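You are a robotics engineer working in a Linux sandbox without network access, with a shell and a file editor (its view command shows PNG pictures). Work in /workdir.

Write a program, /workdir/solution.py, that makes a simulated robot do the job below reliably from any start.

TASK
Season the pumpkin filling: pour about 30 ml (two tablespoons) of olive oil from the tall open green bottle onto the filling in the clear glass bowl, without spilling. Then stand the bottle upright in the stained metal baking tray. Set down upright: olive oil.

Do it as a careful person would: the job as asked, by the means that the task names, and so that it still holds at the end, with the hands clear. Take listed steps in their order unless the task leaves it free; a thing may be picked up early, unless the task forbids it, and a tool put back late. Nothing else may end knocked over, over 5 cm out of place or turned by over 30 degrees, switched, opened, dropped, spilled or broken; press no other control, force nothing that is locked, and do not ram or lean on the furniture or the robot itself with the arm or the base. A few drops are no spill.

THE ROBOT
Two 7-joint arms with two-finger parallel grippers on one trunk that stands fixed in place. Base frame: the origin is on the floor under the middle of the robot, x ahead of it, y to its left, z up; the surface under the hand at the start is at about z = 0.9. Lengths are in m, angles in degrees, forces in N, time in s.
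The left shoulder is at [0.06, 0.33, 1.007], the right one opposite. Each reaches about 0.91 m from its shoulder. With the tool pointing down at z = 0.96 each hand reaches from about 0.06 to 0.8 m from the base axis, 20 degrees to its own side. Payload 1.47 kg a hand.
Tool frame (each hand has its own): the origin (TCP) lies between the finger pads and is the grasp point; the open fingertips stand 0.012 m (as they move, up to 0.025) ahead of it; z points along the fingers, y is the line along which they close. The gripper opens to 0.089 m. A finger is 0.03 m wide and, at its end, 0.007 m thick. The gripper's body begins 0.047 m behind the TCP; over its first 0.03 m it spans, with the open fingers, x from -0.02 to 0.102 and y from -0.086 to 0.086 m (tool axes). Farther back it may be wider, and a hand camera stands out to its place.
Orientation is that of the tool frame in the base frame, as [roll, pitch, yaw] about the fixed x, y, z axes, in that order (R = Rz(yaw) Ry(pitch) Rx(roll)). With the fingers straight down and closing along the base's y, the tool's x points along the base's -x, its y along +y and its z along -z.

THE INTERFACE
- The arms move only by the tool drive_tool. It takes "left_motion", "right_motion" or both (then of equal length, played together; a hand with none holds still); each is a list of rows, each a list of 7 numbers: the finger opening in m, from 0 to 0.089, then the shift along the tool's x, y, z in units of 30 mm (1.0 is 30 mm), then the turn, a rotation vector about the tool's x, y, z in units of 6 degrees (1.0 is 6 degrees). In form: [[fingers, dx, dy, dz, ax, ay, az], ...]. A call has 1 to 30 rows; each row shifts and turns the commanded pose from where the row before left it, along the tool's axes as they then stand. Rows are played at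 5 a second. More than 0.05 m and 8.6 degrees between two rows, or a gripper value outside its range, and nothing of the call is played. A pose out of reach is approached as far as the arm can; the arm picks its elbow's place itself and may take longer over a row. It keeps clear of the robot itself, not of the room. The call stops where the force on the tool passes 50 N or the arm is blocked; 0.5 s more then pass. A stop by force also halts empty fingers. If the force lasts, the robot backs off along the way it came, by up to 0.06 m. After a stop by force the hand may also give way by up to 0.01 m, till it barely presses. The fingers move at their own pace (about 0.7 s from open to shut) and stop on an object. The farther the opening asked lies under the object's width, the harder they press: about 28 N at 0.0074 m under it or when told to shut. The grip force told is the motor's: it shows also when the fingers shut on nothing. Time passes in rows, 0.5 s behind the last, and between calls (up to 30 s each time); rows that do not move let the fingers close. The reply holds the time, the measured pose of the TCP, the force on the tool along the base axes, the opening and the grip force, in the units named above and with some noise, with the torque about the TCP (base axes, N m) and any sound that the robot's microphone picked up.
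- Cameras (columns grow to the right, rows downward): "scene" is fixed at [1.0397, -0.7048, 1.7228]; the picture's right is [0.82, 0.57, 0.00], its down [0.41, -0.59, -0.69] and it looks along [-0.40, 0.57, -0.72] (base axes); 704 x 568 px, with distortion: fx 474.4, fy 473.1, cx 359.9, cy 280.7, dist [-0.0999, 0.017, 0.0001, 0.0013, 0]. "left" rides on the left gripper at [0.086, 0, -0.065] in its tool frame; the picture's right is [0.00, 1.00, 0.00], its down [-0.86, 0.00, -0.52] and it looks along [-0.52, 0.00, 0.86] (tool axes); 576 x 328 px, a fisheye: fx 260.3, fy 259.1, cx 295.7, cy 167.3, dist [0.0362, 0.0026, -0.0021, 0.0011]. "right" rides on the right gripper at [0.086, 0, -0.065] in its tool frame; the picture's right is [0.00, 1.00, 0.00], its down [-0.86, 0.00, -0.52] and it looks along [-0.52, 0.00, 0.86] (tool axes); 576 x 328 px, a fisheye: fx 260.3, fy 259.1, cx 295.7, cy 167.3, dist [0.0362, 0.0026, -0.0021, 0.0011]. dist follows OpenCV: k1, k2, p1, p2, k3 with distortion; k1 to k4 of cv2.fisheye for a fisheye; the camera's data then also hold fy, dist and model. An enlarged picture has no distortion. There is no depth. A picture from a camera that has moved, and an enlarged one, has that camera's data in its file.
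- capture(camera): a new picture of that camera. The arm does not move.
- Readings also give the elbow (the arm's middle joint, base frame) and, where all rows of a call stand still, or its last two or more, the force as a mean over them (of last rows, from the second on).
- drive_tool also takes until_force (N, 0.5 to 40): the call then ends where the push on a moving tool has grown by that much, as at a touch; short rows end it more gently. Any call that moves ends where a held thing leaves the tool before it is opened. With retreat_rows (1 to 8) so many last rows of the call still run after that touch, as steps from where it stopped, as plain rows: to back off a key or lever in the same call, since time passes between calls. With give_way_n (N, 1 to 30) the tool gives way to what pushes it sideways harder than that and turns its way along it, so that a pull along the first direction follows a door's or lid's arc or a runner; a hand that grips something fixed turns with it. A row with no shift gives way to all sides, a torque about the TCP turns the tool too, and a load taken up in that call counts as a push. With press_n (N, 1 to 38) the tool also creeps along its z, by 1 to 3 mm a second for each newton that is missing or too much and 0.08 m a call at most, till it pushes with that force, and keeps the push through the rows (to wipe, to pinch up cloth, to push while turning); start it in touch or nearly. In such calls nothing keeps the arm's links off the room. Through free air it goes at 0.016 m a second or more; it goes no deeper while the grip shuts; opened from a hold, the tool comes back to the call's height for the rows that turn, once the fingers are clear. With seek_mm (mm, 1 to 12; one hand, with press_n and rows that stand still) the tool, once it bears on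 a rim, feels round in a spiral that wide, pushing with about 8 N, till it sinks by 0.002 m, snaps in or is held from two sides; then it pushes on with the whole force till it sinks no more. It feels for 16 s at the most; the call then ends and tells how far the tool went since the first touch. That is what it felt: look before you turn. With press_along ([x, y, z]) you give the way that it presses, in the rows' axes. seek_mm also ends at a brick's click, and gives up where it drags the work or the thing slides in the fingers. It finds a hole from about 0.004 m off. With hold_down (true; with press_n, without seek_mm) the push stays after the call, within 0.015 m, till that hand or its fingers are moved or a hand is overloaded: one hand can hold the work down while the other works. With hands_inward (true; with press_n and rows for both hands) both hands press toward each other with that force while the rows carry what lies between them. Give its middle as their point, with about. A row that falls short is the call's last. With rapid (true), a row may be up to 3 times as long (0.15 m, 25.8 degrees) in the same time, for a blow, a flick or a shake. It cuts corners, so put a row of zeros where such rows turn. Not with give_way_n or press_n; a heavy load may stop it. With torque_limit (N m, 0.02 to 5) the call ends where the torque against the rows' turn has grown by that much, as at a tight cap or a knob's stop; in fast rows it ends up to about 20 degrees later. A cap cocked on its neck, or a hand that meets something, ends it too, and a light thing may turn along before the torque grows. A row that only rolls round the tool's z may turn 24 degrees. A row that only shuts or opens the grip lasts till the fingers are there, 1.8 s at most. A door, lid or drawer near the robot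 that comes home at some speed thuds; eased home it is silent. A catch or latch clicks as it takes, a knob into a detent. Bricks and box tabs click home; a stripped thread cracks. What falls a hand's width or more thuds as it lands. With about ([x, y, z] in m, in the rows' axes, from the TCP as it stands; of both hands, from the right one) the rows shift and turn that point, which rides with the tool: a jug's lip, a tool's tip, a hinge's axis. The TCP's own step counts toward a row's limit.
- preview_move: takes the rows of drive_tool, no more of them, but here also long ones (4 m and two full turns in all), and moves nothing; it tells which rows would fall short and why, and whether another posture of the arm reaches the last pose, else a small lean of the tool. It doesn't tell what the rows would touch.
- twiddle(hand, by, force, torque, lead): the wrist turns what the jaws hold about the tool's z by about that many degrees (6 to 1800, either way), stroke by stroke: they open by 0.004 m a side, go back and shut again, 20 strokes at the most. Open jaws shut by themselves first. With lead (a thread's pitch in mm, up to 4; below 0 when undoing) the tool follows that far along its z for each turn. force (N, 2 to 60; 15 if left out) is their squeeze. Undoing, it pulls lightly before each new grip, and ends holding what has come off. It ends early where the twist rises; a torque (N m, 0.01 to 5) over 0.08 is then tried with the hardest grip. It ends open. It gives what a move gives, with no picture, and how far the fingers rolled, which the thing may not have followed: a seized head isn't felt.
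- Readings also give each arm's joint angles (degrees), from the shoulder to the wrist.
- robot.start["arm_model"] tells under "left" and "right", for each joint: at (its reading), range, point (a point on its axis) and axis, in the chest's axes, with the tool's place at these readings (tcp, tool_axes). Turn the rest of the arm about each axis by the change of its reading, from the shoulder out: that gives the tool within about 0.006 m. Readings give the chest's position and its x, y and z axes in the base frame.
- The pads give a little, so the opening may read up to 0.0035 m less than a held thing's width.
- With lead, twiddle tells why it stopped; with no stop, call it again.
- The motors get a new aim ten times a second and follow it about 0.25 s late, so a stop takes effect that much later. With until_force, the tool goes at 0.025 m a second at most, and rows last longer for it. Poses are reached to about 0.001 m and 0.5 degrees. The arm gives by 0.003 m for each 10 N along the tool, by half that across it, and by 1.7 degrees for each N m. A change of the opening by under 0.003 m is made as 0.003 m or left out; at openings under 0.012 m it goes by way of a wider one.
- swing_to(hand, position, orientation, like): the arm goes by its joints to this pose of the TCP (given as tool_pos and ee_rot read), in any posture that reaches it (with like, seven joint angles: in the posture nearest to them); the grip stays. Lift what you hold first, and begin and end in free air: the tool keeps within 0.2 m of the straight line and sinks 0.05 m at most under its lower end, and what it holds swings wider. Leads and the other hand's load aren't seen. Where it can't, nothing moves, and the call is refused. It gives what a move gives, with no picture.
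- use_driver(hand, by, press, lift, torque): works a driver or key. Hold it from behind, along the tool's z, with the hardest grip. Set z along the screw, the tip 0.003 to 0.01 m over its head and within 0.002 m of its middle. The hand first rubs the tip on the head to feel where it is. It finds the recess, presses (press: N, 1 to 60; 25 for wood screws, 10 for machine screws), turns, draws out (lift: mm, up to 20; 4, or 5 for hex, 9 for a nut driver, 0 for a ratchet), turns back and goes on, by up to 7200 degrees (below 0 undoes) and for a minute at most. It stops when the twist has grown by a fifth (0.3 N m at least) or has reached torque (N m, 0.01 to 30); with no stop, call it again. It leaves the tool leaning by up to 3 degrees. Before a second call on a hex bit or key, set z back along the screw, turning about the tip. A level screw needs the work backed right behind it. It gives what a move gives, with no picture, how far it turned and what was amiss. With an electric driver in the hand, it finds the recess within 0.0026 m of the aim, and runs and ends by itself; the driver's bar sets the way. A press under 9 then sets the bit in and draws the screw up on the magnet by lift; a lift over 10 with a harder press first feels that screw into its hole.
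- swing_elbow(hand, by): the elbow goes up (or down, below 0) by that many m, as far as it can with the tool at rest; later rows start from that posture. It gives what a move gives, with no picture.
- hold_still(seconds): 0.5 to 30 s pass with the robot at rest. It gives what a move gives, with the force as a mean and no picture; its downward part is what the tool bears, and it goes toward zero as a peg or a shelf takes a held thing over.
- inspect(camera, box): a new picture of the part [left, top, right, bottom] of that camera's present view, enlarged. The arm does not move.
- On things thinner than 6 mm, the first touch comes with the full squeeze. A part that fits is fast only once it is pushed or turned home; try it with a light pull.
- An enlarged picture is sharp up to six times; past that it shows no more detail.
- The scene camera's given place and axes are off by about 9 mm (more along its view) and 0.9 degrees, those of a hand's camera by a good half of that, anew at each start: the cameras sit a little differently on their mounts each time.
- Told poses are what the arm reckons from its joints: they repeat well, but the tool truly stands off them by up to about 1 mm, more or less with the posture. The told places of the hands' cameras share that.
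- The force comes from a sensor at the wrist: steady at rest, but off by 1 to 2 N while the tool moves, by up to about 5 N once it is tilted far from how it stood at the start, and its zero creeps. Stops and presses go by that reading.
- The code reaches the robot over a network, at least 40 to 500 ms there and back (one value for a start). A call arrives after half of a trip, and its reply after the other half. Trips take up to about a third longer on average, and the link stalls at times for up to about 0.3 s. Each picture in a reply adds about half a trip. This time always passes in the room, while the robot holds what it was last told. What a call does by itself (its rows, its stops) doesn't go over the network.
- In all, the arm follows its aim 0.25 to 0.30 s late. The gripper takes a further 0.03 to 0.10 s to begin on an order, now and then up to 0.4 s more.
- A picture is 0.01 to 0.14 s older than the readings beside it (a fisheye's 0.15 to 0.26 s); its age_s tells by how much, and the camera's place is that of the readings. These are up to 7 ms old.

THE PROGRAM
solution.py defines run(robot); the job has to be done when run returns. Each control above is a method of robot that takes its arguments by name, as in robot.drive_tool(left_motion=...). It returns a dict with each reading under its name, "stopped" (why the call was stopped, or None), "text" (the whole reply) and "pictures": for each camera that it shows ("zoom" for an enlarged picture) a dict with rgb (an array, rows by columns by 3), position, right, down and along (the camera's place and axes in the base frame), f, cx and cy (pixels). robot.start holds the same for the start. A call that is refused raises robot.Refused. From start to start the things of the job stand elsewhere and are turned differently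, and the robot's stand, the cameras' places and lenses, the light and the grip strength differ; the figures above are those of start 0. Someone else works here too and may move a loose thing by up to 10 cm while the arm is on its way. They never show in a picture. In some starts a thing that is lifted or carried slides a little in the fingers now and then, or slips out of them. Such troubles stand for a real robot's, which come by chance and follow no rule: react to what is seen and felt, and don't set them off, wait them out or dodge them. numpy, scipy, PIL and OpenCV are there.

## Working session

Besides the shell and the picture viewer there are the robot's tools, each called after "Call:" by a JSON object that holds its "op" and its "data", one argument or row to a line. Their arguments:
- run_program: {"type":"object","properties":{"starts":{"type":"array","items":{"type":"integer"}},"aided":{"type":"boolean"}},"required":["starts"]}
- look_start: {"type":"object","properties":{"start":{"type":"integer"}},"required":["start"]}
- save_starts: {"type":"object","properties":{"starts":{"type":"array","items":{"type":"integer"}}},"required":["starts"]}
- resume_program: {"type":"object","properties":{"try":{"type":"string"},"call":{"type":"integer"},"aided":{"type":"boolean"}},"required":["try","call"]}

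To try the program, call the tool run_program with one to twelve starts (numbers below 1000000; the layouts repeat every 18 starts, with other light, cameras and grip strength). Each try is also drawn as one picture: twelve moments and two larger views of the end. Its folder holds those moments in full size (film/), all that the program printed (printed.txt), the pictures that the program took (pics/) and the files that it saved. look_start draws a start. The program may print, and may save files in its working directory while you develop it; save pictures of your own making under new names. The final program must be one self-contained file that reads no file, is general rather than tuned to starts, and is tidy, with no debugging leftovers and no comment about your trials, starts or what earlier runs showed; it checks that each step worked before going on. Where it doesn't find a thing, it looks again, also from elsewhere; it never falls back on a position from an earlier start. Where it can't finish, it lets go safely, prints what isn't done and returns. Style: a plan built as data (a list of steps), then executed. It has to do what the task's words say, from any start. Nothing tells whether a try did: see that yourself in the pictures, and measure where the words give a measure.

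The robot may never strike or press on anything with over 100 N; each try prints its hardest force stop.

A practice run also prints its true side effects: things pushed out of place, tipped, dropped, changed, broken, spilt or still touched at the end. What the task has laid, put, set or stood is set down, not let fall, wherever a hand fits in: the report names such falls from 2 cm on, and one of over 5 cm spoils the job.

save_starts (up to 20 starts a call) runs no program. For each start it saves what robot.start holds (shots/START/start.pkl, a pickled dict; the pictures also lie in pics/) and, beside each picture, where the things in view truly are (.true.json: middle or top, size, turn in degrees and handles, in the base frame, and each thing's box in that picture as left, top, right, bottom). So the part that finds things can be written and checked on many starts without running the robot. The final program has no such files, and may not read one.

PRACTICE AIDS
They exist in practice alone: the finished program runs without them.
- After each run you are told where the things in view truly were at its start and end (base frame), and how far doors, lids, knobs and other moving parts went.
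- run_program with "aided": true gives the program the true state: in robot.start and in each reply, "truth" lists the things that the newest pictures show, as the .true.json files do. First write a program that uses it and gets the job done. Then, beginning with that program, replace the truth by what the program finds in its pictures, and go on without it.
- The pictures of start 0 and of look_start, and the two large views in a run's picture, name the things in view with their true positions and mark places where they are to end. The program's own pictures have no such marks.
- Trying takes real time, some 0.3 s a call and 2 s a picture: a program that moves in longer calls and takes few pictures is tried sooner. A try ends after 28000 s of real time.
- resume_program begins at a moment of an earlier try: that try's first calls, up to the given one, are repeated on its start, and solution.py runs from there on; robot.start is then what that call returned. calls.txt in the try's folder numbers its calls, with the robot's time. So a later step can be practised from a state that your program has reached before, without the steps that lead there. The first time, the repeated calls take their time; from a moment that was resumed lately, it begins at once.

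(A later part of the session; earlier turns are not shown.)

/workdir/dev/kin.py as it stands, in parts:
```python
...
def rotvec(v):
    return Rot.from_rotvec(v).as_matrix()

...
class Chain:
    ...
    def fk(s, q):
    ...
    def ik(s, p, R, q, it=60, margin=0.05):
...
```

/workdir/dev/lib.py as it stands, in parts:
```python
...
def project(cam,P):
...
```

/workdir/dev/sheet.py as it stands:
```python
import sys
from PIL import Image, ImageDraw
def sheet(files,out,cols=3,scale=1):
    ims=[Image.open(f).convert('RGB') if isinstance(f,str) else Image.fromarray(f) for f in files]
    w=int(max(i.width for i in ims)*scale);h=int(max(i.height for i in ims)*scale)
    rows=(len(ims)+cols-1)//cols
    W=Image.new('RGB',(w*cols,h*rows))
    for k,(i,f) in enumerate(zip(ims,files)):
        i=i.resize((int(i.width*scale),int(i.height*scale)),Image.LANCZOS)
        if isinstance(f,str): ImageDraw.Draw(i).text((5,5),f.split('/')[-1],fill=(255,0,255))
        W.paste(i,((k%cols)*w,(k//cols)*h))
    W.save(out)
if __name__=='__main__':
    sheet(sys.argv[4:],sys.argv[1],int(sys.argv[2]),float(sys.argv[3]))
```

Call:
{"op": "run_program", "data": {
  "starts": [4,22,40,58,76,94],
  "aided": true
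}}

```text
start 4: the program ran to its end; ended at 73 s after 30 calls; force stops 0; side effects: none; picture: runs/004_start4/film.png
truly, at the start (base frame, m): olive oil bottle middle [0.434, -0.065, 1.044], turned 70.0 degrees; glass mixing bowl middle [0.703, 0.102, 0.951], turned -90.0 degrees; baking tray top [0.689, -0.26, 0.902], turned -89.0 degrees; lid middle [0.4, -0.3, 0.91], turned -90.0 degrees
truly, at the end (base frame, m): olive oil bottle middle [0.453, -0.1, 1.044], turned 79.0 degrees; glass mixing bowl middle [0.703, 0.102, 0.951], turned -90.0 degrees; baking tray top [0.689, -0.26, 0.902], turned -89.0 degrees; lid middle [0.4, -0.3, 0.91], turned -90.0 degrees; stained baking tray middle [0.689, -0.26, 0.912], turned -89.0 degrees; pumpkin filling middle [0.698, 0.101, 0.932]; burnt pumpkin scrap middle [0.782, -0.126, 0.904], turned -90.0 degrees
 0.0
down 11.0 [0.434, -0.065, 1.044] 0 [15.1 -0.1 90.3] [0.5, -0.3, 0.8] 0.0887 0.1
in 13.1 [0.434, -0.065, 1.044] 0 [13.4  0.7 -0.3] [0.5, -0.4, 0.4] 0.0887 0.0
grip 15.0 [0.433, -0.065, 1.044] 0 [13.1 -0.8 -0.5] [2.9, 0.3, 0.3] 0.0611 27.6
lift 0.005 16.1 [0.432, -0.065, 1.045] 0 [13.  -1.  -0.6] [-0.1, -0.2, -6.1] 0.0611 27.9
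lift 0.01 17.5 [0.434, -0.066, 1.056] 1 [13.7 -0.8 -0.5] [0.4, -0.4, -6.7] 0.0611 27.7
lift 0.02 19.2 [0.433, -0.064, 1.044] 1 [-8.3 -1.3  0.5] [2.2, -1.3, 3.5] 0.0611 27.3
lift 0.03 21.1 [0.434, -0.065, 1.051] 0 [-8.  -0.4 -0.3] [0.2, -0.2, -6.7] 0.0611 28.0
lift 0.05 23.9 [0.432, -0.064, 1.063] 1 [-15.5  -0.8   0.2] [-0.2, -0.4, -6.5] 0.0611 27.6
lift 0.08 26.2 [0.434, -0.064, 1.095] 1 [-15.2  -1.2  -0.1] [0.3, 0.0, -6.6] 0.0611 28.5
hold 36.8 [0.434, -0.064, 1.095] 1 [-14.9  -1.2   0. ] [0.5, -0.1, -6.3] 0.0611 27.3
carry 0 41.2 [0.499, 0.1, 1.095] 1 [-14.8  -0.4  -0.4] [0.3, -0.2, -6.2] 0.0611 27.7
carry 0 46.1 [0.448, -0.101, 1.09] 1 [-19.7  -0.9   0. ] [0.1, -0.3, -6.4] 0.0611 27.6
carry 0 48.8 [0.449, -0.099, 1.181] 1 [-18.9  -0.5   0.2] [0.4, -0.2, -6.5] 0.0611 27.5
carry 0 51.4 [0.45, -0.101, 1.09] 1 [-19.5  -0.9  -0.1] [-0.1, -0.2, -6.3] 0.0611 27.9
carry 1 53.9 [0.5, 0.101, 1.091] 1 [-19.5  -1.1  -0.6] [0.0, -0.4, -6.5] 0.0611 28.0
carry 1 56.4 [0.448, -0.101, 1.09] 1 [-19.7  -1.1  -0.2] [0.7, 0.1, -6.1] 0.0611 27.5
carry 1 57.9 [0.45, -0.1, 1.181] 1 [-19.   -0.   -0.5] [0.3, 0.0, -6.1] 0.0611 27.8
carry 1 59.5 [0.45, -0.1, 1.088] 1 [-22.2  -0.8  -0.2] [0.5, -0.2, -6.2] 0.0611 27.7
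STOPPED drive_tool set stopped in row 11 (right hand): the force on the tool changed by as much as was asked; the commanded pose now lies on the row's line, as far along as the tool got
set 62.4 [0.45, -0.1, 1.044] 1 [-22.   -0.8  -0. ] [0.4, -0.1, -3.6] 0.0611 27.9
open 63.5 [0.451, -0.102, 1.044] 0 [-22.1   0.5  -1.8] [0.0, -0.4, 0.4] 0.0887 0.0
regrip 66.6 [0.449, -0.101, 1.044] 1 [13.7 -1.2 -1. ] [1.2, -2.1, 0.3] 0.0611 27.4
lift 0.03 68.5 [0.449, -0.1, 1.044] 0 [-16.9  -0.7  -0.1] [-0.2, -0.2, 3.8] 0.0611 27.9
lift 0.08 70.8 [0.45, -0.1, 1.049] 1 [-59.8   0.2  -0.5] [0.4, -0.1, -6.4] 0.0611 28.3
STOPPED drive_tool set stopped in row 3 (right hand): the force on the tool changed by as much as was asked; the commanded pose now lies on the row's line, as far along as the tool got
set 72.1 [0.45, -0.099, 1.044] 1 [-60.1  -0.2   0.4] [0.5, -0.1, -3.9] 0.0611 27.6
open 73.2 [0.453, -0.1, 1.044] 0 [-60.3   2.8  -0.1] [0.0, 0.1, 0.7] 0.0887 0.1

start 22: the program ran to its end; ended at 73 s after 30 calls; force stops 0; side effects: none; picture: runs/004_start22/film.png
truly, at the start (base frame, m): olive oil bottle middle [0.434, -0.065, 1.044], turned 70.0 degrees; glass mixing bowl middle [0.703, 0.102, 0.951], turned -90.0 degrees; baking tray top [0.689, -0.26, 0.902], turned -89.0 degrees; pumpkin filling middle [0.698, 0.101, 0.932]; lid middle [0.4, -0.3, 0.91], turned -90.0 degrees
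truly, at the end (base frame, m): olive oil bottle middle [0.451, -0.1, 1.044], turned 78.0 degrees; glass mixing bowl middle [0.703, 0.102, 0.951], turned -90.0 degrees; baking tray top [0.689, -0.26, 0.902], turned -89.0 degrees; lid middle [0.4, -0.3, 0.91], turned -90.0 degrees; stained baking tray middle [0.689, -0.26, 0.912], turned -89.0 degrees; pumpkin filling middle [0.698, 0.101, 0.932]; burnt pumpkin scrap middle [0.782, -0.126, 0.904], turned -90.0 degrees
5, 1.044] 0 [-235.8    0.3   89.7] [0.0, -0.3, -0.1] 0.0888 0.1
down 10.1 [0.434, -0.065, 1.044] 0 [14.3  0.5 89.8] [0.4, -0.2, 0.3] 0.0888 0.0
in 12.0 [0.434, -0.065, 1.044] 0 [13.4 -0.9  0. ] [0.6, -0.3, 0.1] 0.0888 0.1
grip 13.9 [0.435, -0.065, 1.044] 0 [13.2  0.5  0.4] [-0.7, 0.6, 2.5] 0.0611 26.9
lift 0.005 14.9 [0.435, -0.065, 1.045] 1 [13.   0.9  0.5] [0.2, 0.0, -7.0] 0.0611 26.8
lift 0.01 16.6 [0.434, -0.066, 1.044] 0 [ 1.1  0.4 -1.4] [-0.7, -0.3, -1.4] 0.0611 27.0
lift 0.02 17.6 [0.434, -0.067, 1.049] 0 [ 0.9  0.3 -1.5] [0.0, 0.2, -7.0] 0.0611 26.3
lift 0.03 18.9 [0.434, -0.066, 1.063] 0 [ 0.9 -0.1 -0.8] [0.4, 0.0, -7.0] 0.0611 26.5
lift 0.05 20.5 [0.433, -0.066, 1.081] 0 [ 1.   0.3 -1. ] [0.1, 0.1, -7.1] 0.0611 26.9
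lift 0.08 22.6 [0.435, -0.066, 1.111] 0 [ 1.1  1.1 -0.6] [0.2, -0.2, -7.0] 0.0611 26.6
hold 33.2 [0.435, -0.066, 1.111] 0 [ 1.3  0.9 -0.4] [0.3, -0.1, -7.2] 0.0611 26.3
carry 0 37.4 [0.499, 0.1, 1.11] 0 [ 0.7  0.6 -1. ] [0.2, -0.3, -6.8] 0.0611 26.3
carry 0 42.2 [0.451, -0.101, 1.11] 0 [ 0.8  0.7 -1.2] [0.2, 0.4, -6.9] 0.0611 26.9
carry 0 44.8 [0.451, -0.101, 1.201] 0 [ 0.8  0.3 -0.9] [0.5, 0.2, -6.9] 0.0611 26.8
carry 0 47.4 [0.45, -0.101, 1.112] 0 [ 1.5 -0.  -1. ] [0.3, 0.0, -6.8] 0.0611 26.8
carry 1 50.6 [0.5, 0.099, 1.111] 0 [ 1.1  0.5 -0.7] [0.2, 0.1, -7.0] 0.0611 26.4
carry 1 53.8 [0.45, -0.101, 1.106] 0 [-3.8  0.7 -1.3] [0.0, 0.5, -6.7] 0.0611 26.2
carry 1 55.4 [0.451, -0.101, 1.197] 0 [-3.2  0.7 -0.7] [0.1, 0.1, -7.0] 0.0611 26.4
carry 1 56.8 [0.45, -0.101, 1.106] 0 [-3.4 -0.3 -0.9] [0.3, 0.1, -7.0] 0.0611 26.6
STOPPED drive_tool set stopped in row 15 (right hand): the force on the tool changed by as much as was asked; the commanded pose now lies on the row's line, as far along as the tool got
set 60.3 [0.45, -0.101, 1.044] 0 [-3.5  0.6 -1.6] [-0.2, 0.4, -4.4] 0.0611 25.8
open 61.5 [0.45, -0.1, 1.044] 0 [-3.5  0.4 -0.6] [0.0, 0.5, 0.0] 0.0888 0.0
regrip 64.2 [0.45, -0.1, 1.044] 0 [14.5  0.3  0.6] [-0.6, 0.1, -0.1] 0.0611 26.5
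lift 0.03 65.6 [0.451, -0.1, 1.074] 0 [14.2  1.1 -0.3] [-0.1, 0.3, -6.8] 0.0611 26.8
lift 0.08 67.4 [0.451, -0.1, 1.125] 0 [14.1  0.8  0.4] [0.1, 0.3, -7.1] 0.0611 26.7
STOPPED drive_tool set stopped in row 19 (right hand): the force on the tool changed by as much as was asked; the commanded pose now lies on the row's line, as far along as the tool got
set 71.8 [0.451, -0.1, 1.044] 0 [14.2  0.4  0.3] [0.1, 0.6, -5.0] 0.0611 26.7
open 72.8 [0.451, -0.1, 1.044] 0 [14.   0.3  0.3] [0.2, 0.2, 0.3] 0.0888 0.0

start 40: the program ran to its end; ended at 81 s after 30 calls; force stops 0; side effects: none; picture: runs/004_start40/film.png
truly, at the start (base frame, m): olive oil bottle middle [0.434, -0.065, 1.044], turned 70.0 degrees; glass mixing bowl middle [0.703, 0.102, 0.951], turned -90.0 degrees; baking tray top [0.689, -0.26, 0.902], turned -89.0 degrees; lid middle [0.4, -0.3, 0.91], turned -90.0 degrees; pumpkin filling middle [0.698, 0.101, 0.932]
truly, at the end (base frame, m): olive oil bottle middle [0.451, -0.1, 1.044], turned 80.0 degrees; glass mixing bowl middle [0.703, 0.102, 0.951], turned -90.0 degrees; baking tray top [0.689, -0.26, 0.902], turned -89.0 degrees; lid middle [0.4, -0.3, 0.91], turned -90.0 degrees; stained baking tray middle [0.689, -0.26, 0.912], turned -89.0 degrees; pumpkin filling middle [0.698, 0.101, 0.932]; burnt pumpkin scrap middle [0.782, -0.126, 0.904], turned -90.0 degrees
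235.7    0.4   90.6] [-0.5, 0.4, 0.0] 0.0889 0.0
down 12.6 [0.434, -0.065, 1.044] 0 [13.5 -0.1 88.7] [-0.6, 0.4, 0.0] 0.0889 0.1
in 14.7 [0.434, -0.065, 1.044] 0 [13.4 -0.   0. ] [-0.3, 0.1, -0.2] 0.0889 0.1
grip 16.7 [0.434, -0.065, 1.044] 0 [13.3  0.3  0.4] [-0.3, 0.2, -0.3] 0.0612 28.6
lift 0.005 18.0 [0.434, -0.065, 1.046] 1 [13.7 -0.  -0. ] [-0.6, -0.1, -6.9] 0.0612 27.6
lift 0.01 19.2 [0.435, -0.065, 1.056] 0 [13.6  0.8  0.3] [-0.4, 0.1, -6.9] 0.0612 27.5
lift 0.02 20.5 [0.435, -0.065, 1.063] 0 [13.7  0.7  0.7] [-0.6, 0.1, -6.9] 0.0612 26.7
lift 0.03 22.0 [0.435, -0.064, 1.074] 0 [13.5  0.6  0.9] [-0.9, 0.2, -6.9] 0.0612 27.3
lift 0.05 23.9 [0.435, -0.065, 1.093] 0 [13.4  0.8  0.5] [-0.3, 0.2, -6.9] 0.0612 27.7
lift 0.08 26.4 [0.435, -0.065, 1.123] 0 [12.7  0.5  0.8] [-0.4, -0.1, -6.8] 0.0612 27.3
hold 37.2 [0.435, -0.065, 1.123] 0 [12.8  0.4  0.9] [-0.4, 0.0, -6.8] 0.0612 28.3
carry 0 41.8 [0.5, 0.101, 1.124] 1 [13.1  0.4  0.6] [-0.4, -0.1, -6.9] 0.0612 27.8
carry 0 46.9 [0.45, -0.1, 1.123] 0 [13.4 -0.1  0.7] [-0.4, 0.4, -7.1] 0.0612 27.8
carry 0 49.8 [0.451, -0.099, 1.213] 0 [13.   0.3  0.7] [-0.7, 0.4, -6.7] 0.0612 27.6
carry 0 52.7 [0.45, -0.1, 1.123] 0 [13.3  0.1  0.6] [-0.5, 0.0, -6.6] 0.0612 27.3
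carry 1 56.2 [0.5, 0.1, 1.12] 1 [10.7  0.6  0.5] [-0.6, 0.2, -7.1] 0.0612 27.6
carry 1 58.9 [0.449, -0.1, 1.109] 1 [-1.9  0.4 -0.4] [-0.6, 0.3, -6.6] 0.0612 28.0
carry 1 60.6 [0.45, -0.1, 1.199] 1 [-1.8  0.1  0.1] [-0.7, 0.5, -6.8] 0.0612 27.6
carry 1 63.1 [0.451, -0.1, 1.108] 1 [-1.6  0.3  0.4] [-0.5, 0.4, -6.9] 0.0612 27.8
STOPPED drive_tool set stopped in row 15 (right hand): the force on the tool changed by as much as was asked; the commanded pose now lies on the row's line, as far along as the tool got
set 67.0 [0.451, -0.1, 1.044] 1 [-1.9  0.5 -0.3] [-0.2, 0.7, -5.2] 0.0612 27.6
open 68.4 [0.451, -0.102, 1.044] 0 [-1.9  0.9 -1.9] [-0.3, 0.2, -0.3] 0.0889 0.2
regrip 71.5 [0.45, -0.101, 1.044] 0 [13.8  0.5 -0.5] [0.6, -1.5, 0.2] 0.0612 27.6
lift 0.03 73.0 [0.45, -0.101, 1.07] 0 [11.6  0.2 -0.9] [-0.6, -0.1, -6.8] 0.0612 28.0
lift 0.08 75.0 [0.451, -0.1, 1.122] 0 [11.2  0.5 -0.7] [-0.6, 0.2, -6.9] 0.0612 28.2
STOPPED drive_tool set stopped in row 19 (right hand): the force on the tool changed by as much as was asked; the commanded pose now lies on the row's line, as far along as the tool got
set 79.7 [0.451, -0.1, 1.044] 0 [11.1  0.2 -0.3] [-0.2, -0.1, -5.3] 0.0612 27.8
open 80.9 [0.451, -0.1, 1.044] 0 [11.2  1.  -0.5] [-0.7, 0.0, -0.1] 0.0889 0.2

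start 58: the program ran to its end; ended at 71 s after 30 calls; force stops 0; side effects: none; picture: runs/004_start58/film.png
truly, at the start (base frame, m): olive oil bottle middle [0.434, -0.065, 1.044], turned 70.0 degrees; glass mixing bowl middle [0.703, 0.102, 0.951], turned -90.0 degrees; baking tray top [0.689, -0.26, 0.902], turned -89.0 degrees; lid middle [0.4, -0.3, 0.91], turned -90.0 degrees; pumpkin filling middle [0.698, 0.101, 0.932]
truly, at the end (base frame, m): olive oil bottle middle [0.451, -0.1, 1.044], turned 79.0 degrees; glass mixing bowl middle [0.703, 0.102, 0.951], turned -90.0 degrees; baking tray top [0.689, -0.26, 0.902], turned -89.0 degrees; lid middle [0.4, -0.3, 0.91], turned -90.0 degrees; stained baking tray middle [0.689, -0.26, 0.912], turned -89.0 degrees; pumpkin filling middle [0.698, 0.101, 0.932]; burnt pumpkin scrap middle [0.782, -0.126, 0.904], turned -90.0 degrees
434, -0.065, 1.044] 0 [-236.3   -0.6   89.4] [0.4, 2.2, -0.6] 0.0887 0.1
down 10.7 [0.434, -0.065, 1.044] 0 [14.2  0.7 90.2] [0.5, 2.2, -0.4] 0.0887 0.0
in 12.7 [0.434, -0.065, 1.044] 0 [13.7  0.2  0.3] [0.4, 2.0, -0.5] 0.0887 0.0
grip 14.6 [0.434, -0.065, 1.044] 0 [13.8  0.2  0.2] [0.3, 1.8, -0.7] 0.0612 27.7
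lift 0.005 15.5 [0.434, -0.065, 1.047] 0 [13.9 -0.2 -0.3] [0.3, 2.2, -7.7] 0.0612 27.3
lift 0.01 16.6 [0.434, -0.065, 1.056] 1 [14.3 -0.1  0.1] [0.1, 1.9, -7.8] 0.0612 28.1
lift 0.02 17.7 [0.434, -0.065, 1.065] 0 [14.4  0.1  0.2] [0.4, 2.0, -7.6] 0.0612 28.0
lift 0.03 18.9 [0.434, -0.065, 1.073] 0 [13.8  0.2  0.2] [0.4, 2.0, -7.5] 0.0612 28.5
lift 0.05 20.7 [0.434, -0.065, 1.095] 0 [14.4 -0.2  0.2] [0.2, 2.1, -7.4] 0.0612 27.6
lift 0.08 22.8 [0.434, -0.065, 1.124] 0 [13.5 -0.1 -0.1] [0.5, 2.1, -7.7] 0.0612 28.0
hold 33.4 [0.434, -0.065, 1.124] 0 [13.9 -0.1 -0. ] [0.4, 2.0, -7.7] 0.0612 28.2
carry 0 37.7 [0.501, 0.1, 1.123] 0 [14.2  0.1 -0.1] [0.4, 1.7, -7.4] 0.0612 28.1
carry 0 42.5 [0.449, -0.1, 1.123] 1 [13.4 -0.2  0.2] [0.5, 2.0, -7.4] 0.0612 27.8
carry 0 45.0 [0.45, -0.1, 1.213] 0 [14.  -0.3 -0.7] [0.0, 2.2, -7.9] 0.0612 28.1
carry 0 47.4 [0.451, -0.101, 1.124] 0 [13.6 -0.1  0.2] [0.4, 1.9, -7.8] 0.0612 28.4
carry 1 49.9 [0.499, 0.101, 1.124] 0 [13.7 -0.3 -0.1] [0.7, 1.8, -7.2] 0.0612 27.7
carry 1 52.3 [0.448, -0.1, 1.124] 0 [13.8 -0.3 -0.4] [0.1, 1.7, -7.5] 0.0612 28.1
carry 1 53.6 [0.45, -0.1, 1.214] 0 [13.5  0.1 -0.4] [0.5, 1.8, -7.8] 0.0612 27.9
carry 1 55.0 [0.45, -0.1, 1.124] 0 [14.3 -0.5 -0.3] [0.7, 1.8, -7.8] 0.0612 27.9
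STOPPED drive_tool set stopped in row 18 (right hand): the force on the tool changed by as much as was asked; the commanded pose now lies on the row's line, as far along as the tool got
set 59.2 [0.451, -0.1, 1.044] 0 [13.9  0.   0.5] [0.7, 2.1, -5.2] 0.0612 28.0
open 60.4 [0.451, -0.1, 1.044] 0 [13.9  1.1 -0. ] [0.6, 1.8, -0.4] 0.0887 0.1
regrip 62.8 [0.451, -0.1, 1.044] 0 [13.7 -0.1  0.3] [1.3, 0.2, -0.5] 0.0612 28.1
lift 0.03 64.1 [0.449, -0.099, 1.073] 0 [13.7 -0.4  1. ] [0.4, 1.9, -7.3] 0.0612 28.1
lift 0.08 65.9 [0.45, -0.099, 1.125] 0 [13.9 -0.1  1.1] [0.6, 1.7, -7.1] 0.0612 27.9
STOPPED drive_tool set stopped in row 19 (right hand): the force on the tool changed by as much as was asked; the commanded pose now lies on the row's line, as far along as the tool got
set 70.2 [0.45, -0.1, 1.044] 0 [13.6  0.1  0.5] [0.7, 2.0, -5.1] 0.0612 28.4
open 71.4 [0.451, -0.1, 1.044] 0 [13.5  1.1  0.7] [0.5, 1.8, -0.7] 0.0887 0.0

start 76: the program ran to its end; ended at 78 s after 30 calls; force stops 0; side effects: none; picture: runs/004_start76/film.png
truly, at the start (base frame, m): olive oil bottle middle [0.434, -0.065, 1.044], turned 70.0 degrees; glass mixing bowl middle [0.702, 0.102, 0.951], turned -90.0 degrees; baking tray top [0.689, -0.26, 0.902], turned -89.0 degrees; lid middle [0.4, -0.3, 0.91], turned -90.0 degrees; pumpkin filling middle [0.698, 0.101, 0.932]
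truly, at the end (base frame, m): olive oil bottle middle [0.456, -0.104, 1.044], turned 80.0 degrees; glass mixing bowl middle [0.702, 0.102, 0.951], turned -90.0 degrees; baking tray top [0.689, -0.26, 0.902], turned -89.0 degrees; lid middle [0.4, -0.3, 0.91], turned -90.0 degrees; stained baking tray middle [0.689, -0.26, 0.912], turned -89.0 degrees; pumpkin filling middle [0.698, 0.101, 0.932]; burnt pumpkin scrap middle [0.782, -0.126, 0.904], turned -90.0 degrees
  9.01e+01] [-0.5, 0.4, 0.5] 0.0888 0.0
down 12.1 [0.434, -0.065, 1.044] 0 [13.5  0.6 90.1] [0.1, 1.1, 0.6] 0.0888 0.0
in 14.2 [0.434, -0.065, 1.044] 0 [14.3 -0.9 -0.5] [-0.4, 0.3, 0.5] 0.0888 0.0
grip 16.2 [0.435, -0.065, 1.044] 0 [14.   0.9  0. ] [-1.2, 0.6, 0.4] 0.0611 27.6
lift 0.005 17.5 [0.436, -0.065, 1.047] 1 [14.4  1.   0.5] [-0.2, 0.6, -7.0] 0.0611 27.4
lift 0.01 18.7 [0.434, -0.065, 1.056] 0 [14.4  0.6 -0.3] [-0.3, 0.3, -7.1] 0.0611 28.0
lift 0.02 20.1 [0.434, -0.066, 1.064] 0 [13.6  0.7 -0.3] [-0.7, 0.7, -6.6] 0.0611 27.8
lift 0.03 21.5 [0.436, -0.066, 1.074] 0 [14.1  0.9 -0.2] [-0.4, 0.7, -7.2] 0.0611 28.1
lift 0.05 23.5 [0.434, -0.065, 1.094] 0 [14.   0.5 -0.1] [-0.4, 0.5, -7.2] 0.0611 28.2
lift 0.08 25.9 [0.435, -0.065, 1.124] 0 [14.6  0.6  0.3] [0.0, 0.5, -7.2] 0.0611 27.8
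hold 36.6 [0.435, -0.066, 1.123] 0 [13.8  0.9 -0.5] [0.0, 0.2, -7.2] 0.0611 27.9
carry 0 41.8 [0.5, 0.099, 1.124] 0 [13.9  0.5 -0.2] [-0.4, 0.7, -6.6] 0.0611 27.9
carry 0 46.9 [0.451, -0.1, 1.122] 0 [11.8  0.2  0.2] [-0.2, 0.9, -6.8] 0.0611 27.8
carry 0 49.5 [0.45, -0.1, 1.213] 0 [12.4  0.6  0.5] [-0.3, 0.4, -7.3] 0.0611 27.8
carry 0 52.3 [0.45, -0.101, 1.121] 0 [11.3  0.3 -0.5] [-0.6, 0.8, -7.0] 0.0611 27.9
carry 1 54.9 [0.5, 0.1, 1.12] 0 [11.8  0.3 -0.6] [-0.7, 0.7, -6.7] 0.0611 27.2
carry 1 57.7 [0.451, -0.101, 1.123] 0 [11.8  0.8 -0.3] [-0.8, 0.2, -6.7] 0.0611 28.1
carry 1 59.3 [0.45, -0.1, 1.212] 0 [11.7  0.3 -0.1] [0.1, 0.6, -6.6] 0.0611 27.3
carry 1 61.1 [0.451, -0.101, 1.121] 0 [11.6  0.5 -0.6] [-0.4, 0.8, -6.8] 0.0611 27.8
STOPPED drive_tool set stopped in row 18 (right hand): the force on the tool changed by as much as was asked; the commanded pose now lies on the row's line, as far along as the tool got
set 65.4 [0.451, -0.101, 1.044] 0 [11.7  0.5 -0.3] [-0.5, 0.6, -5.0] 0.0611 27.6
open 66.9 [0.451, -0.101, 1.044] 0 [11.7  0.4 -0.3] [-0.1, 0.5, 0.4] 0.0888 0.1
regrip 69.8 [0.451, -0.101, 1.044] 0 [13.3  1.1 -0.5] [0.0, -1.0, 3.4] 0.0611 28.3
lift 0.03 71.8 [0.45, -0.1, 1.044] 0 [-16.8   0.8  -0.8] [-1.3, 0.2, -0.1] 0.0611 27.5
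lift 0.08 74.4 [0.452, -0.104, 1.048] 2 [-59.    2.2  -3.4] [-0.3, 0.5, -7.1] 0.0611 27.4
STOPPED drive_tool set stopped in row 4 (right hand): the force on the tool changed by as much as was asked; the commanded pose now lies on the row's line, as far along as the tool got
set 75.9 [0.452, -0.104, 1.045] 1 [-58.4   1.4  -3.8] [0.8, 0.9, -3.0] 0.0611 27.6
open 78.1 [0.456, -0.104, 1.044] 0 [-59.4   5.7  -2.9] [-0.6, 0.2, 0.4] 0.0888 0.0

start 94: the program ran to its end; ended at 81 s after 30 calls; force stops 0; side effects: none; picture: runs/004_start94/film.png
truly, at the start (base frame, m): olive oil bottle middle [0.434, -0.065, 1.044], turned 70.0 degrees; glass mixing bowl middle [0.703, 0.102, 0.951], turned -90.0 degrees; baking tray top [0.689, -0.26, 0.902], turned -89.0 degrees; lid middle [0.4, -0.3, 0.91], turned -90.0 degrees
truly, at the end (base frame, m): olive oil bottle middle [0.45, -0.101, 1.044], turned 80.0 degrees; glass mixing bowl middle [0.703, 0.102, 0.951], turned -90.0 degrees; baking tray top [0.689, -0.26, 0.902], turned -89.0 degrees; lid middle [0.4, -0.3, 0.91], turned -90.0 degrees; stained baking tray middle [0.689, -0.26, 0.912], turned -89.0 degrees; pumpkin filling middle [0.698, 0.101, 0.932]; burnt pumpkin scrap middle [0.782, -0.126, 0.904], turned -90.0 degrees
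   89.9] [0.3, -0.3, -0.4] 0.0888 0.1
down 11.1 [0.434, -0.065, 1.044] 0 [14.6 -0.4 90.4] [0.3, -0.4, 0.3] 0.0888 0.0
in 13.4 [0.434, -0.065, 1.044] 0 [13.3  0.4 -0.5] [0.1, -0.6, -0.1] 0.0888 0.1
grip 14.8 [0.434, -0.065, 1.044] 0 [13.2 -0.1 -0.1] [0.8, -0.8, 0.1] 0.0612 27.5
lift 0.005 16.1 [0.433, -0.065, 1.046] 0 [13.4 -0.5 -0.2] [0.3, -0.5, -6.6] 0.0612 28.2
lift 0.01 17.3 [0.434, -0.065, 1.055] 0 [13.   0.   0.2] [0.5, -0.4, -7.3] 0.0612 28.1
lift 0.02 18.7 [0.434, -0.064, 1.063] 0 [12.9 -0.   0.6] [0.3, -0.4, -6.9] 0.0612 28.2
lift 0.03 20.2 [0.435, -0.065, 1.073] 0 [12.6  0.4 -0.2] [0.3, -0.4, -6.8] 0.0612 28.2
lift 0.05 22.0 [0.434, -0.065, 1.093] 0 [12.9 -0.  -0. ] [0.5, -0.5, -7.0] 0.0612 27.7
lift 0.08 24.5 [0.434, -0.065, 1.122] 0 [13.2  0.1 -0.1] [0.2, -0.3, -6.8] 0.0612 28.1
hold 35.2 [0.434, -0.065, 1.123] 0 [13.7 -0.  -0. ] [0.5, -0.2, -6.9] 0.0612 27.6
carry 0 39.9 [0.499, 0.101, 1.123] 0 [13.6 -0.3  0.5] [0.1, -0.4, -6.8] 0.0612 27.9
carry 0 45.0 [0.45, -0.1, 1.122] 0 [13.5  0.4  0. ] [0.3, 0.0, -6.9] 0.0612 28.3
carry 0 47.8 [0.45, -0.101, 1.213] 0 [12.7 -0.6 -0.1] [0.3, -0.6, -6.8] 0.0612 28.0
carry 0 50.6 [0.45, -0.1, 1.123] 0 [13.   0.1 -0.1] [0.2, -0.5, -6.8] 0.0612 27.8
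carry 1 54.1 [0.499, 0.1, 1.117] 0 [ 6.5 -0.2  0.4] [0.2, -0.7, -6.8] 0.0612 27.6
carry 1 57.5 [0.45, -0.099, 1.117] 0 [6.8 0.3 0.1] [0.4, -0.1, -6.6] 0.0612 28.4
carry 1 59.2 [0.45, -0.099, 1.207] 0 [ 6.6 -0.3 -0.1] [0.3, -0.3, -6.7] 0.0612 28.0
carry 1 61.0 [0.45, -0.101, 1.113] 1 [ 2.9 -0.2 -0.4] [0.3, -0.1, -6.6] 0.0612 27.9
STOPPED drive_tool set stopped in row 17 (right hand): the force on the tool changed by as much as was asked; the commanded pose now lies on the row's line, as far along as the tool got
set 65.2 [0.451, -0.101, 1.044] 1 [2.3 0.2 0. ] [0.5, 0.3, -5.1] 0.0612 27.6
open 67.2 [0.45, -0.102, 1.044] 0 [ 2.4 -0.  -0.9] [0.2, -0.2, 0.1] 0.0888 0.0
regrip 70.4 [0.45, -0.102, 1.044] 0 [13.7  0.2 -0.9] [1.3, -1.1, 3.0] 0.0612 27.8
lift 0.03 73.2 [0.449, -0.101, 1.044] 0 [-14.   -0.   -1.5] [0.2, -0.1, -2.0] 0.0612 27.1
lift 0.08 76.0 [0.45, -0.101, 1.097] 0 [-13.6   0.   -1.8] [0.2, -0.3, -6.8] 0.0612 27.4
STOPPED drive_tool set stopped in row 14 (right hand): the force on the tool changed by as much as was asked; the commanded pose now lies on the row's line, as far along as the tool got
set 79.5 [0.45, -0.101, 1.044] 0 [-13.8  -0.   -1. ] [-0.2, -0.1, -5.0] 0.0612 27.8
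open 80.7 [0.45, -0.101, 1.044] 0 [-14.   -0.1  -1. ] [0.3, -0.1, 0.1] 0.0888 0.0
```

```bash
cd /workdir/dev; cat > ikfit.py <<'EOF'
import pickle,sys
from kin import *
d=pickle.load(open('../shots/4/start.pkl','rb'))
for run in ['../runs/003_start4','../runs/004_start58']:
  L=pickle.load(open(run+'/log.pkl','rb'))
  prev=d
  for name,tag,k,r,now in L:
    if name=='drive_tool' and not r['stopped']:
        h='right' if 'right_motion' in k else 'left'
        c=Chain(d,h)
        q=np.radians(prev[h+'_joint angles']); q0=q.copy(); p,R,_,_=c.fk(q)
        for row in k[h+'_motion']:
            p=p+R@np.array(row[1:4])*0.03; R=R@rotvec(np.radians(np.array(row[4:])*6))
            q2=c.ik(p,R,q)
            if q2 is None: break
            q=q2
        qa=np.array(now[h+'_joint angles'])
        if np.abs(qa-np.degrees(q0)).max()>8:
            e=c.fk(q)[2][3]-c.fk(np.radians(qa))[2][3]
            print(h,tag,len(k[h+'_motion']),round(now['time']-prev['time'],1),qa,np.round(np.degrees(q)-qa,1),np.round(e*1000), np.round(1000*(c.fk(np.radians(qa))[0]-now[h+'_tool_pos']),1))
    prev=now
EOF
python3 ikfit.py
```

```text
left up 4 1.5 [  69.5   -7.1  -33.8   59.9   -4.8  125.7 -147. ] [ 1.1 -0.1 -0.9  0.1 -0.2  0.1  0.1] [ 0.  1. -0.] [-0.2 -0.2  0. ]
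right up 3 1.3 [  70.5   -8.9  -33.9   61.3   -6.   125.8 -146.6] [ 0.9 -0.  -0.6 -0.1 -0.2  0.2  0.2] [ 0. -0. -0.] [ 0.3 -0.4  0.4]
left away 8 2.4 [  65.8  -27.6  -36.8   75.   -19.9  125.9 -159.8] [-0.3  0.4  0.  -0.1  0.1 -0.  -0.3] [ 0. -2.  1.] [-0.1 -0.1  0. ]
right down 6 2.3 [   9.7  -40.5  -13.3  155.5   91.    68.8 -117.7] [-0.1  0.2  0.2 -0.1  0.2  0.2  0.2] [1. 1. 0.] [-0.2  0.5  0.4]
right down 5 2.0 [  11.   -24.7  -18.9  162.1   95.3   75.  -140.4] [ 0.2  0.2 -0.2  0.   0.1  0.1 -0.3] [ 1. -0.  0.] [ 0.  -0.1  0. ]
right in 7 2.1 [  20.2  -15.5   -8.7  155.1  114.3   68.5 -145.1] [ 0.2 -0.1 -0.3  0.  -0.4 -0.1  0.1] [-0. -1. -0.] [-0.4  0.7  0.1]
right carry 8 3.4 [  26.3   11.9   -0.8  116.3  106.5   70.2 -130.7] [ 0.8  0.  -0.7  0.4  0.4  0.3 -0.7] [-0.  1. -0.] [-0.1 -0.3  0.1]
right  14 3.5 [ 23.5  20.1   0.3 110.9 106.4  72.3 -93.9] [ 0.6  0.  -0.7 -0.1 -0.2  0.1  0.6] [-0.  1. -0.] [-0.   0.2  1.4]
right  7 2.3 [ 22.5  20.9   1.  108.7 105.2  71.8 -71.9] [ 0.2  0.1 -0.3  0.   0.   0.3 -0.3] [ 0.  0. -0.] [ 0.  -0.1  0.9]
right  29 6.6 [  26.3   12.    -0.8  116.6  106.7   70.6 -131.5] [-1.2 -0.2  1.5  0.1 -0.2 -0.5  0. ] [-0. -1.  0.] [0.1 0.1 0. ]
right carry 15 4.2 [   1.9  -15.3  -23.2  144.7   91.7   79.2 -131.3] [ 0.9  0.1 -1.  -0.1 -0.1 -0.3  0. ] [ 0. -1. -0.] [-0.2  0.4  0. ]
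right carry 8 3.1 [   6.9   11.9  -17.4  118.6  116.6   65.9 -134.4] [ 0.8  0.  -0.7  0.  -0.   0.3 -0.1] [-0.  1.  0.] [-0.1  0.6 -0.4]
right back 4 1.5 [   1.2    4.5  -22.   129.4  108.9   73.7 -135.9] [ 0.2 -0.  -0.2 -0.  -0.   0.1 -0.1] [-0.  0.  0.] [-0.1  0.2 -0.7]
left up 5 1.7 [  41.     9.7   -7.2   40.5    1.6  129.7 -145.3] [ 26.1  -8.  -33.7   5.1   0.    3.3  -7.4] [-30.  30.  12.] [-0.3 -0.4 -0.2]
right up 2 1.0 [  49.3  -10.5   -6.3   64.9   -1.4  125.5 -137.7] [ 0.1  0.  -0.1 -0.1 -0.   0.1 -0. ] [ 0.  0. -0.] [ 0.1  0.4 -0.4]
left away 11 2.8 [  30.6  -19.5  -21.6   76.    -8.1  121.9 -174.4] [ 5.9 -1.  -2.9 -0.  -1.7  0.4  2.3] [ 1.  9. -1.] [ 0.2  0.1 -0.3]
right down 11 2.8 [  10.9  -24.8  -18.8  162.4   95.4   75.2 -140.3] [ 0.   0.4 -0.1 -0.3  0.   0.2 -0.3] [2. 0. 1.] [-0.6  0.5  0.6]
right in 7 2.0 [  19.9  -15.7   -8.5  155.1  113.9   68.4 -144.7] [ 0.4 -0.1 -0.4  0.1  0.1 -0.  -0.2] [-0. -1. -0.] [0.3 0.3 0.1]
right  18 4.3 [  26.7    3.5    3.4  121.7  115.5   57.7 -132.3] [ 0.7 -0.  -0.8  0.1  0.2  0.4 -0.4] [-0.  0.  0.] [-0.4  0.3  0.1]
right  21 4.8 [  12.6  -16.5  -11.9  143.7   94.3   79.3 -128.5] [ 0.5 -0.3 -0.3 -0.  -0.1 -0.6  0.5] [-1. -1. -0.] [-0.3  0.6 -0.4]
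right  10 2.5 [  12.4  -23.5  -10.   136.8   91.8   76.2 -114.4] [ 0.1  0.  -0.2 -0.1 -0.2  0.2  0.2] [ 0. -0.  0.] [-0.7  0.5 -0. ]
right  9 2.4 [  12.4  -16.2  -12.   143.2   93.9   79.6 -128. ] [ 0.1 -0.2  0.2  0.2  0.1 -0.3 -0.1] [-1. -0. -0.] [-0.6  0.2 -0.1]
right  9 2.5 [  25.6    3.5    4.6  121.8  115.9   58.  -132.9] [ 0.4 -0.  -0.6  0.1 -0.2  0.3  0.1] [-0. -0.  0.] [ 0.   0.2 -0.3]
right  9 2.4 [  14.1  -17.1  -13.   143.9   94.2   78.3 -128. ] [-2.2 -0.1  2.1  0.3  0.6  0.3 -0.1] [-1.  3.  0.] [-0.1  0.5 -0.2]
right  4 1.3 [  13.8  -23.8  -11.1  136.6   91.4   75.5 -114. ] [ 0.2  0.2 -0.3  0.  -0.1  0.2 -0.1] [ 1. -0.  0.] [-0.2  0.3  0.8]
right  4 1.4 [  13.9  -16.7  -13.   143.6   94.2   78.4 -128.1] [ 0.1 -0.1 -0.1 -0.1 -0.2  0.2  0.1] [-0. -0. -0.] [ 0.1 -0.5 -0.2]
right lift 6 1.8 [  13.4  -17.   -12.5  143.7   94.3   78.5 -128. ] [ 0.2  0.  -0.2  0.1  0.  -0.1 -0.1] [ 0. -0.  0.] [-0.2 -0.   0.2]
```

```bash
cd /workdir/dev; cat > spheres.py <<'EOF'
import pickle,cv2
from kin import *
exec(open('lib.py').read())
from sheet import sheet
def spheres(c,q):
    p,R,P,A=c.fk(q)
    fore=A[4]*np.sign(A[4]@(P[4]-P[3])); knee=P[4]-0.3425*fore
    out=[]
    for t in (0,.35,.7,1): out.append((P[1]+t*(P[2]-P[1]),0.06))
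    for s in (-1,1):
        out.append((P[1]+s*0.07*A[1],0.055))
        out.append((P[3]+s*0.05*A[3],0.055))
        out.append((P[4]+s*0.05*A[5],0.045))
        out.append((P[4]-0.09*fore+s*0.05*A[5],0.04))
    for t in (0.03,0.1,0.17,0.22): out.append((knee+t*fore,0.048))
    for z in (-0.247,-0.19,-0.14,-0.09): out.append((p+R[:,2]*z,0.048))
    for v,r in (((0.086,0,-0.068),0.02),((0.05,0,-0.1),0.015),((-0.05,0,-0.085),0.025),((0,0.06,-0.05),0.03),((0,-0.06,-0.05),0.03),((0,.048,0),0.016),((0,-.048,0),0.016)): out.append((p+R@v,r))
    return out,P,A
if __name__=='__main__':
  ims=[]
  for s in (2,3,7,16,17,15):
    d=pickle.load(open(f'../shots/{s}/start.pkl','rb')); cam=d['pictures']['scene']; im=cam['rgb'].copy()
    for h in ('left','right'):
        c=Chain(d,h)
        S,P,A=spheres(c,c.q0)
        for x,r in S:
            u=project(cam,x)[0]; z=(x-cam['position'])@cam['along']
            if z>0.1: cv2.circle(im,(int(u[0]),int(u[1])),int(cam['f']*r/z),(255,0,0) if h=='left' else (0,0,255),1)
        for i in (1,3,5):
            u=project(cam,[P[i],P[i]+0.1*A[i]]).astype(int); cv2.line(im,tuple(u[0].tolist()),tuple(u[1].tolist()),(0,200,0),2)
    u=project(cam,[[0,0,0.75],[0,0,1.5]]).astype(int); cv2.line(im,tuple(u[0].tolist()),tuple(u[1].tolist()),(255,255,0),1)
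    ims.append(im)
  sheet(ims,'../pics/a.png',3)
EOF
python3 spheres.py
```

```text
(no output)
```

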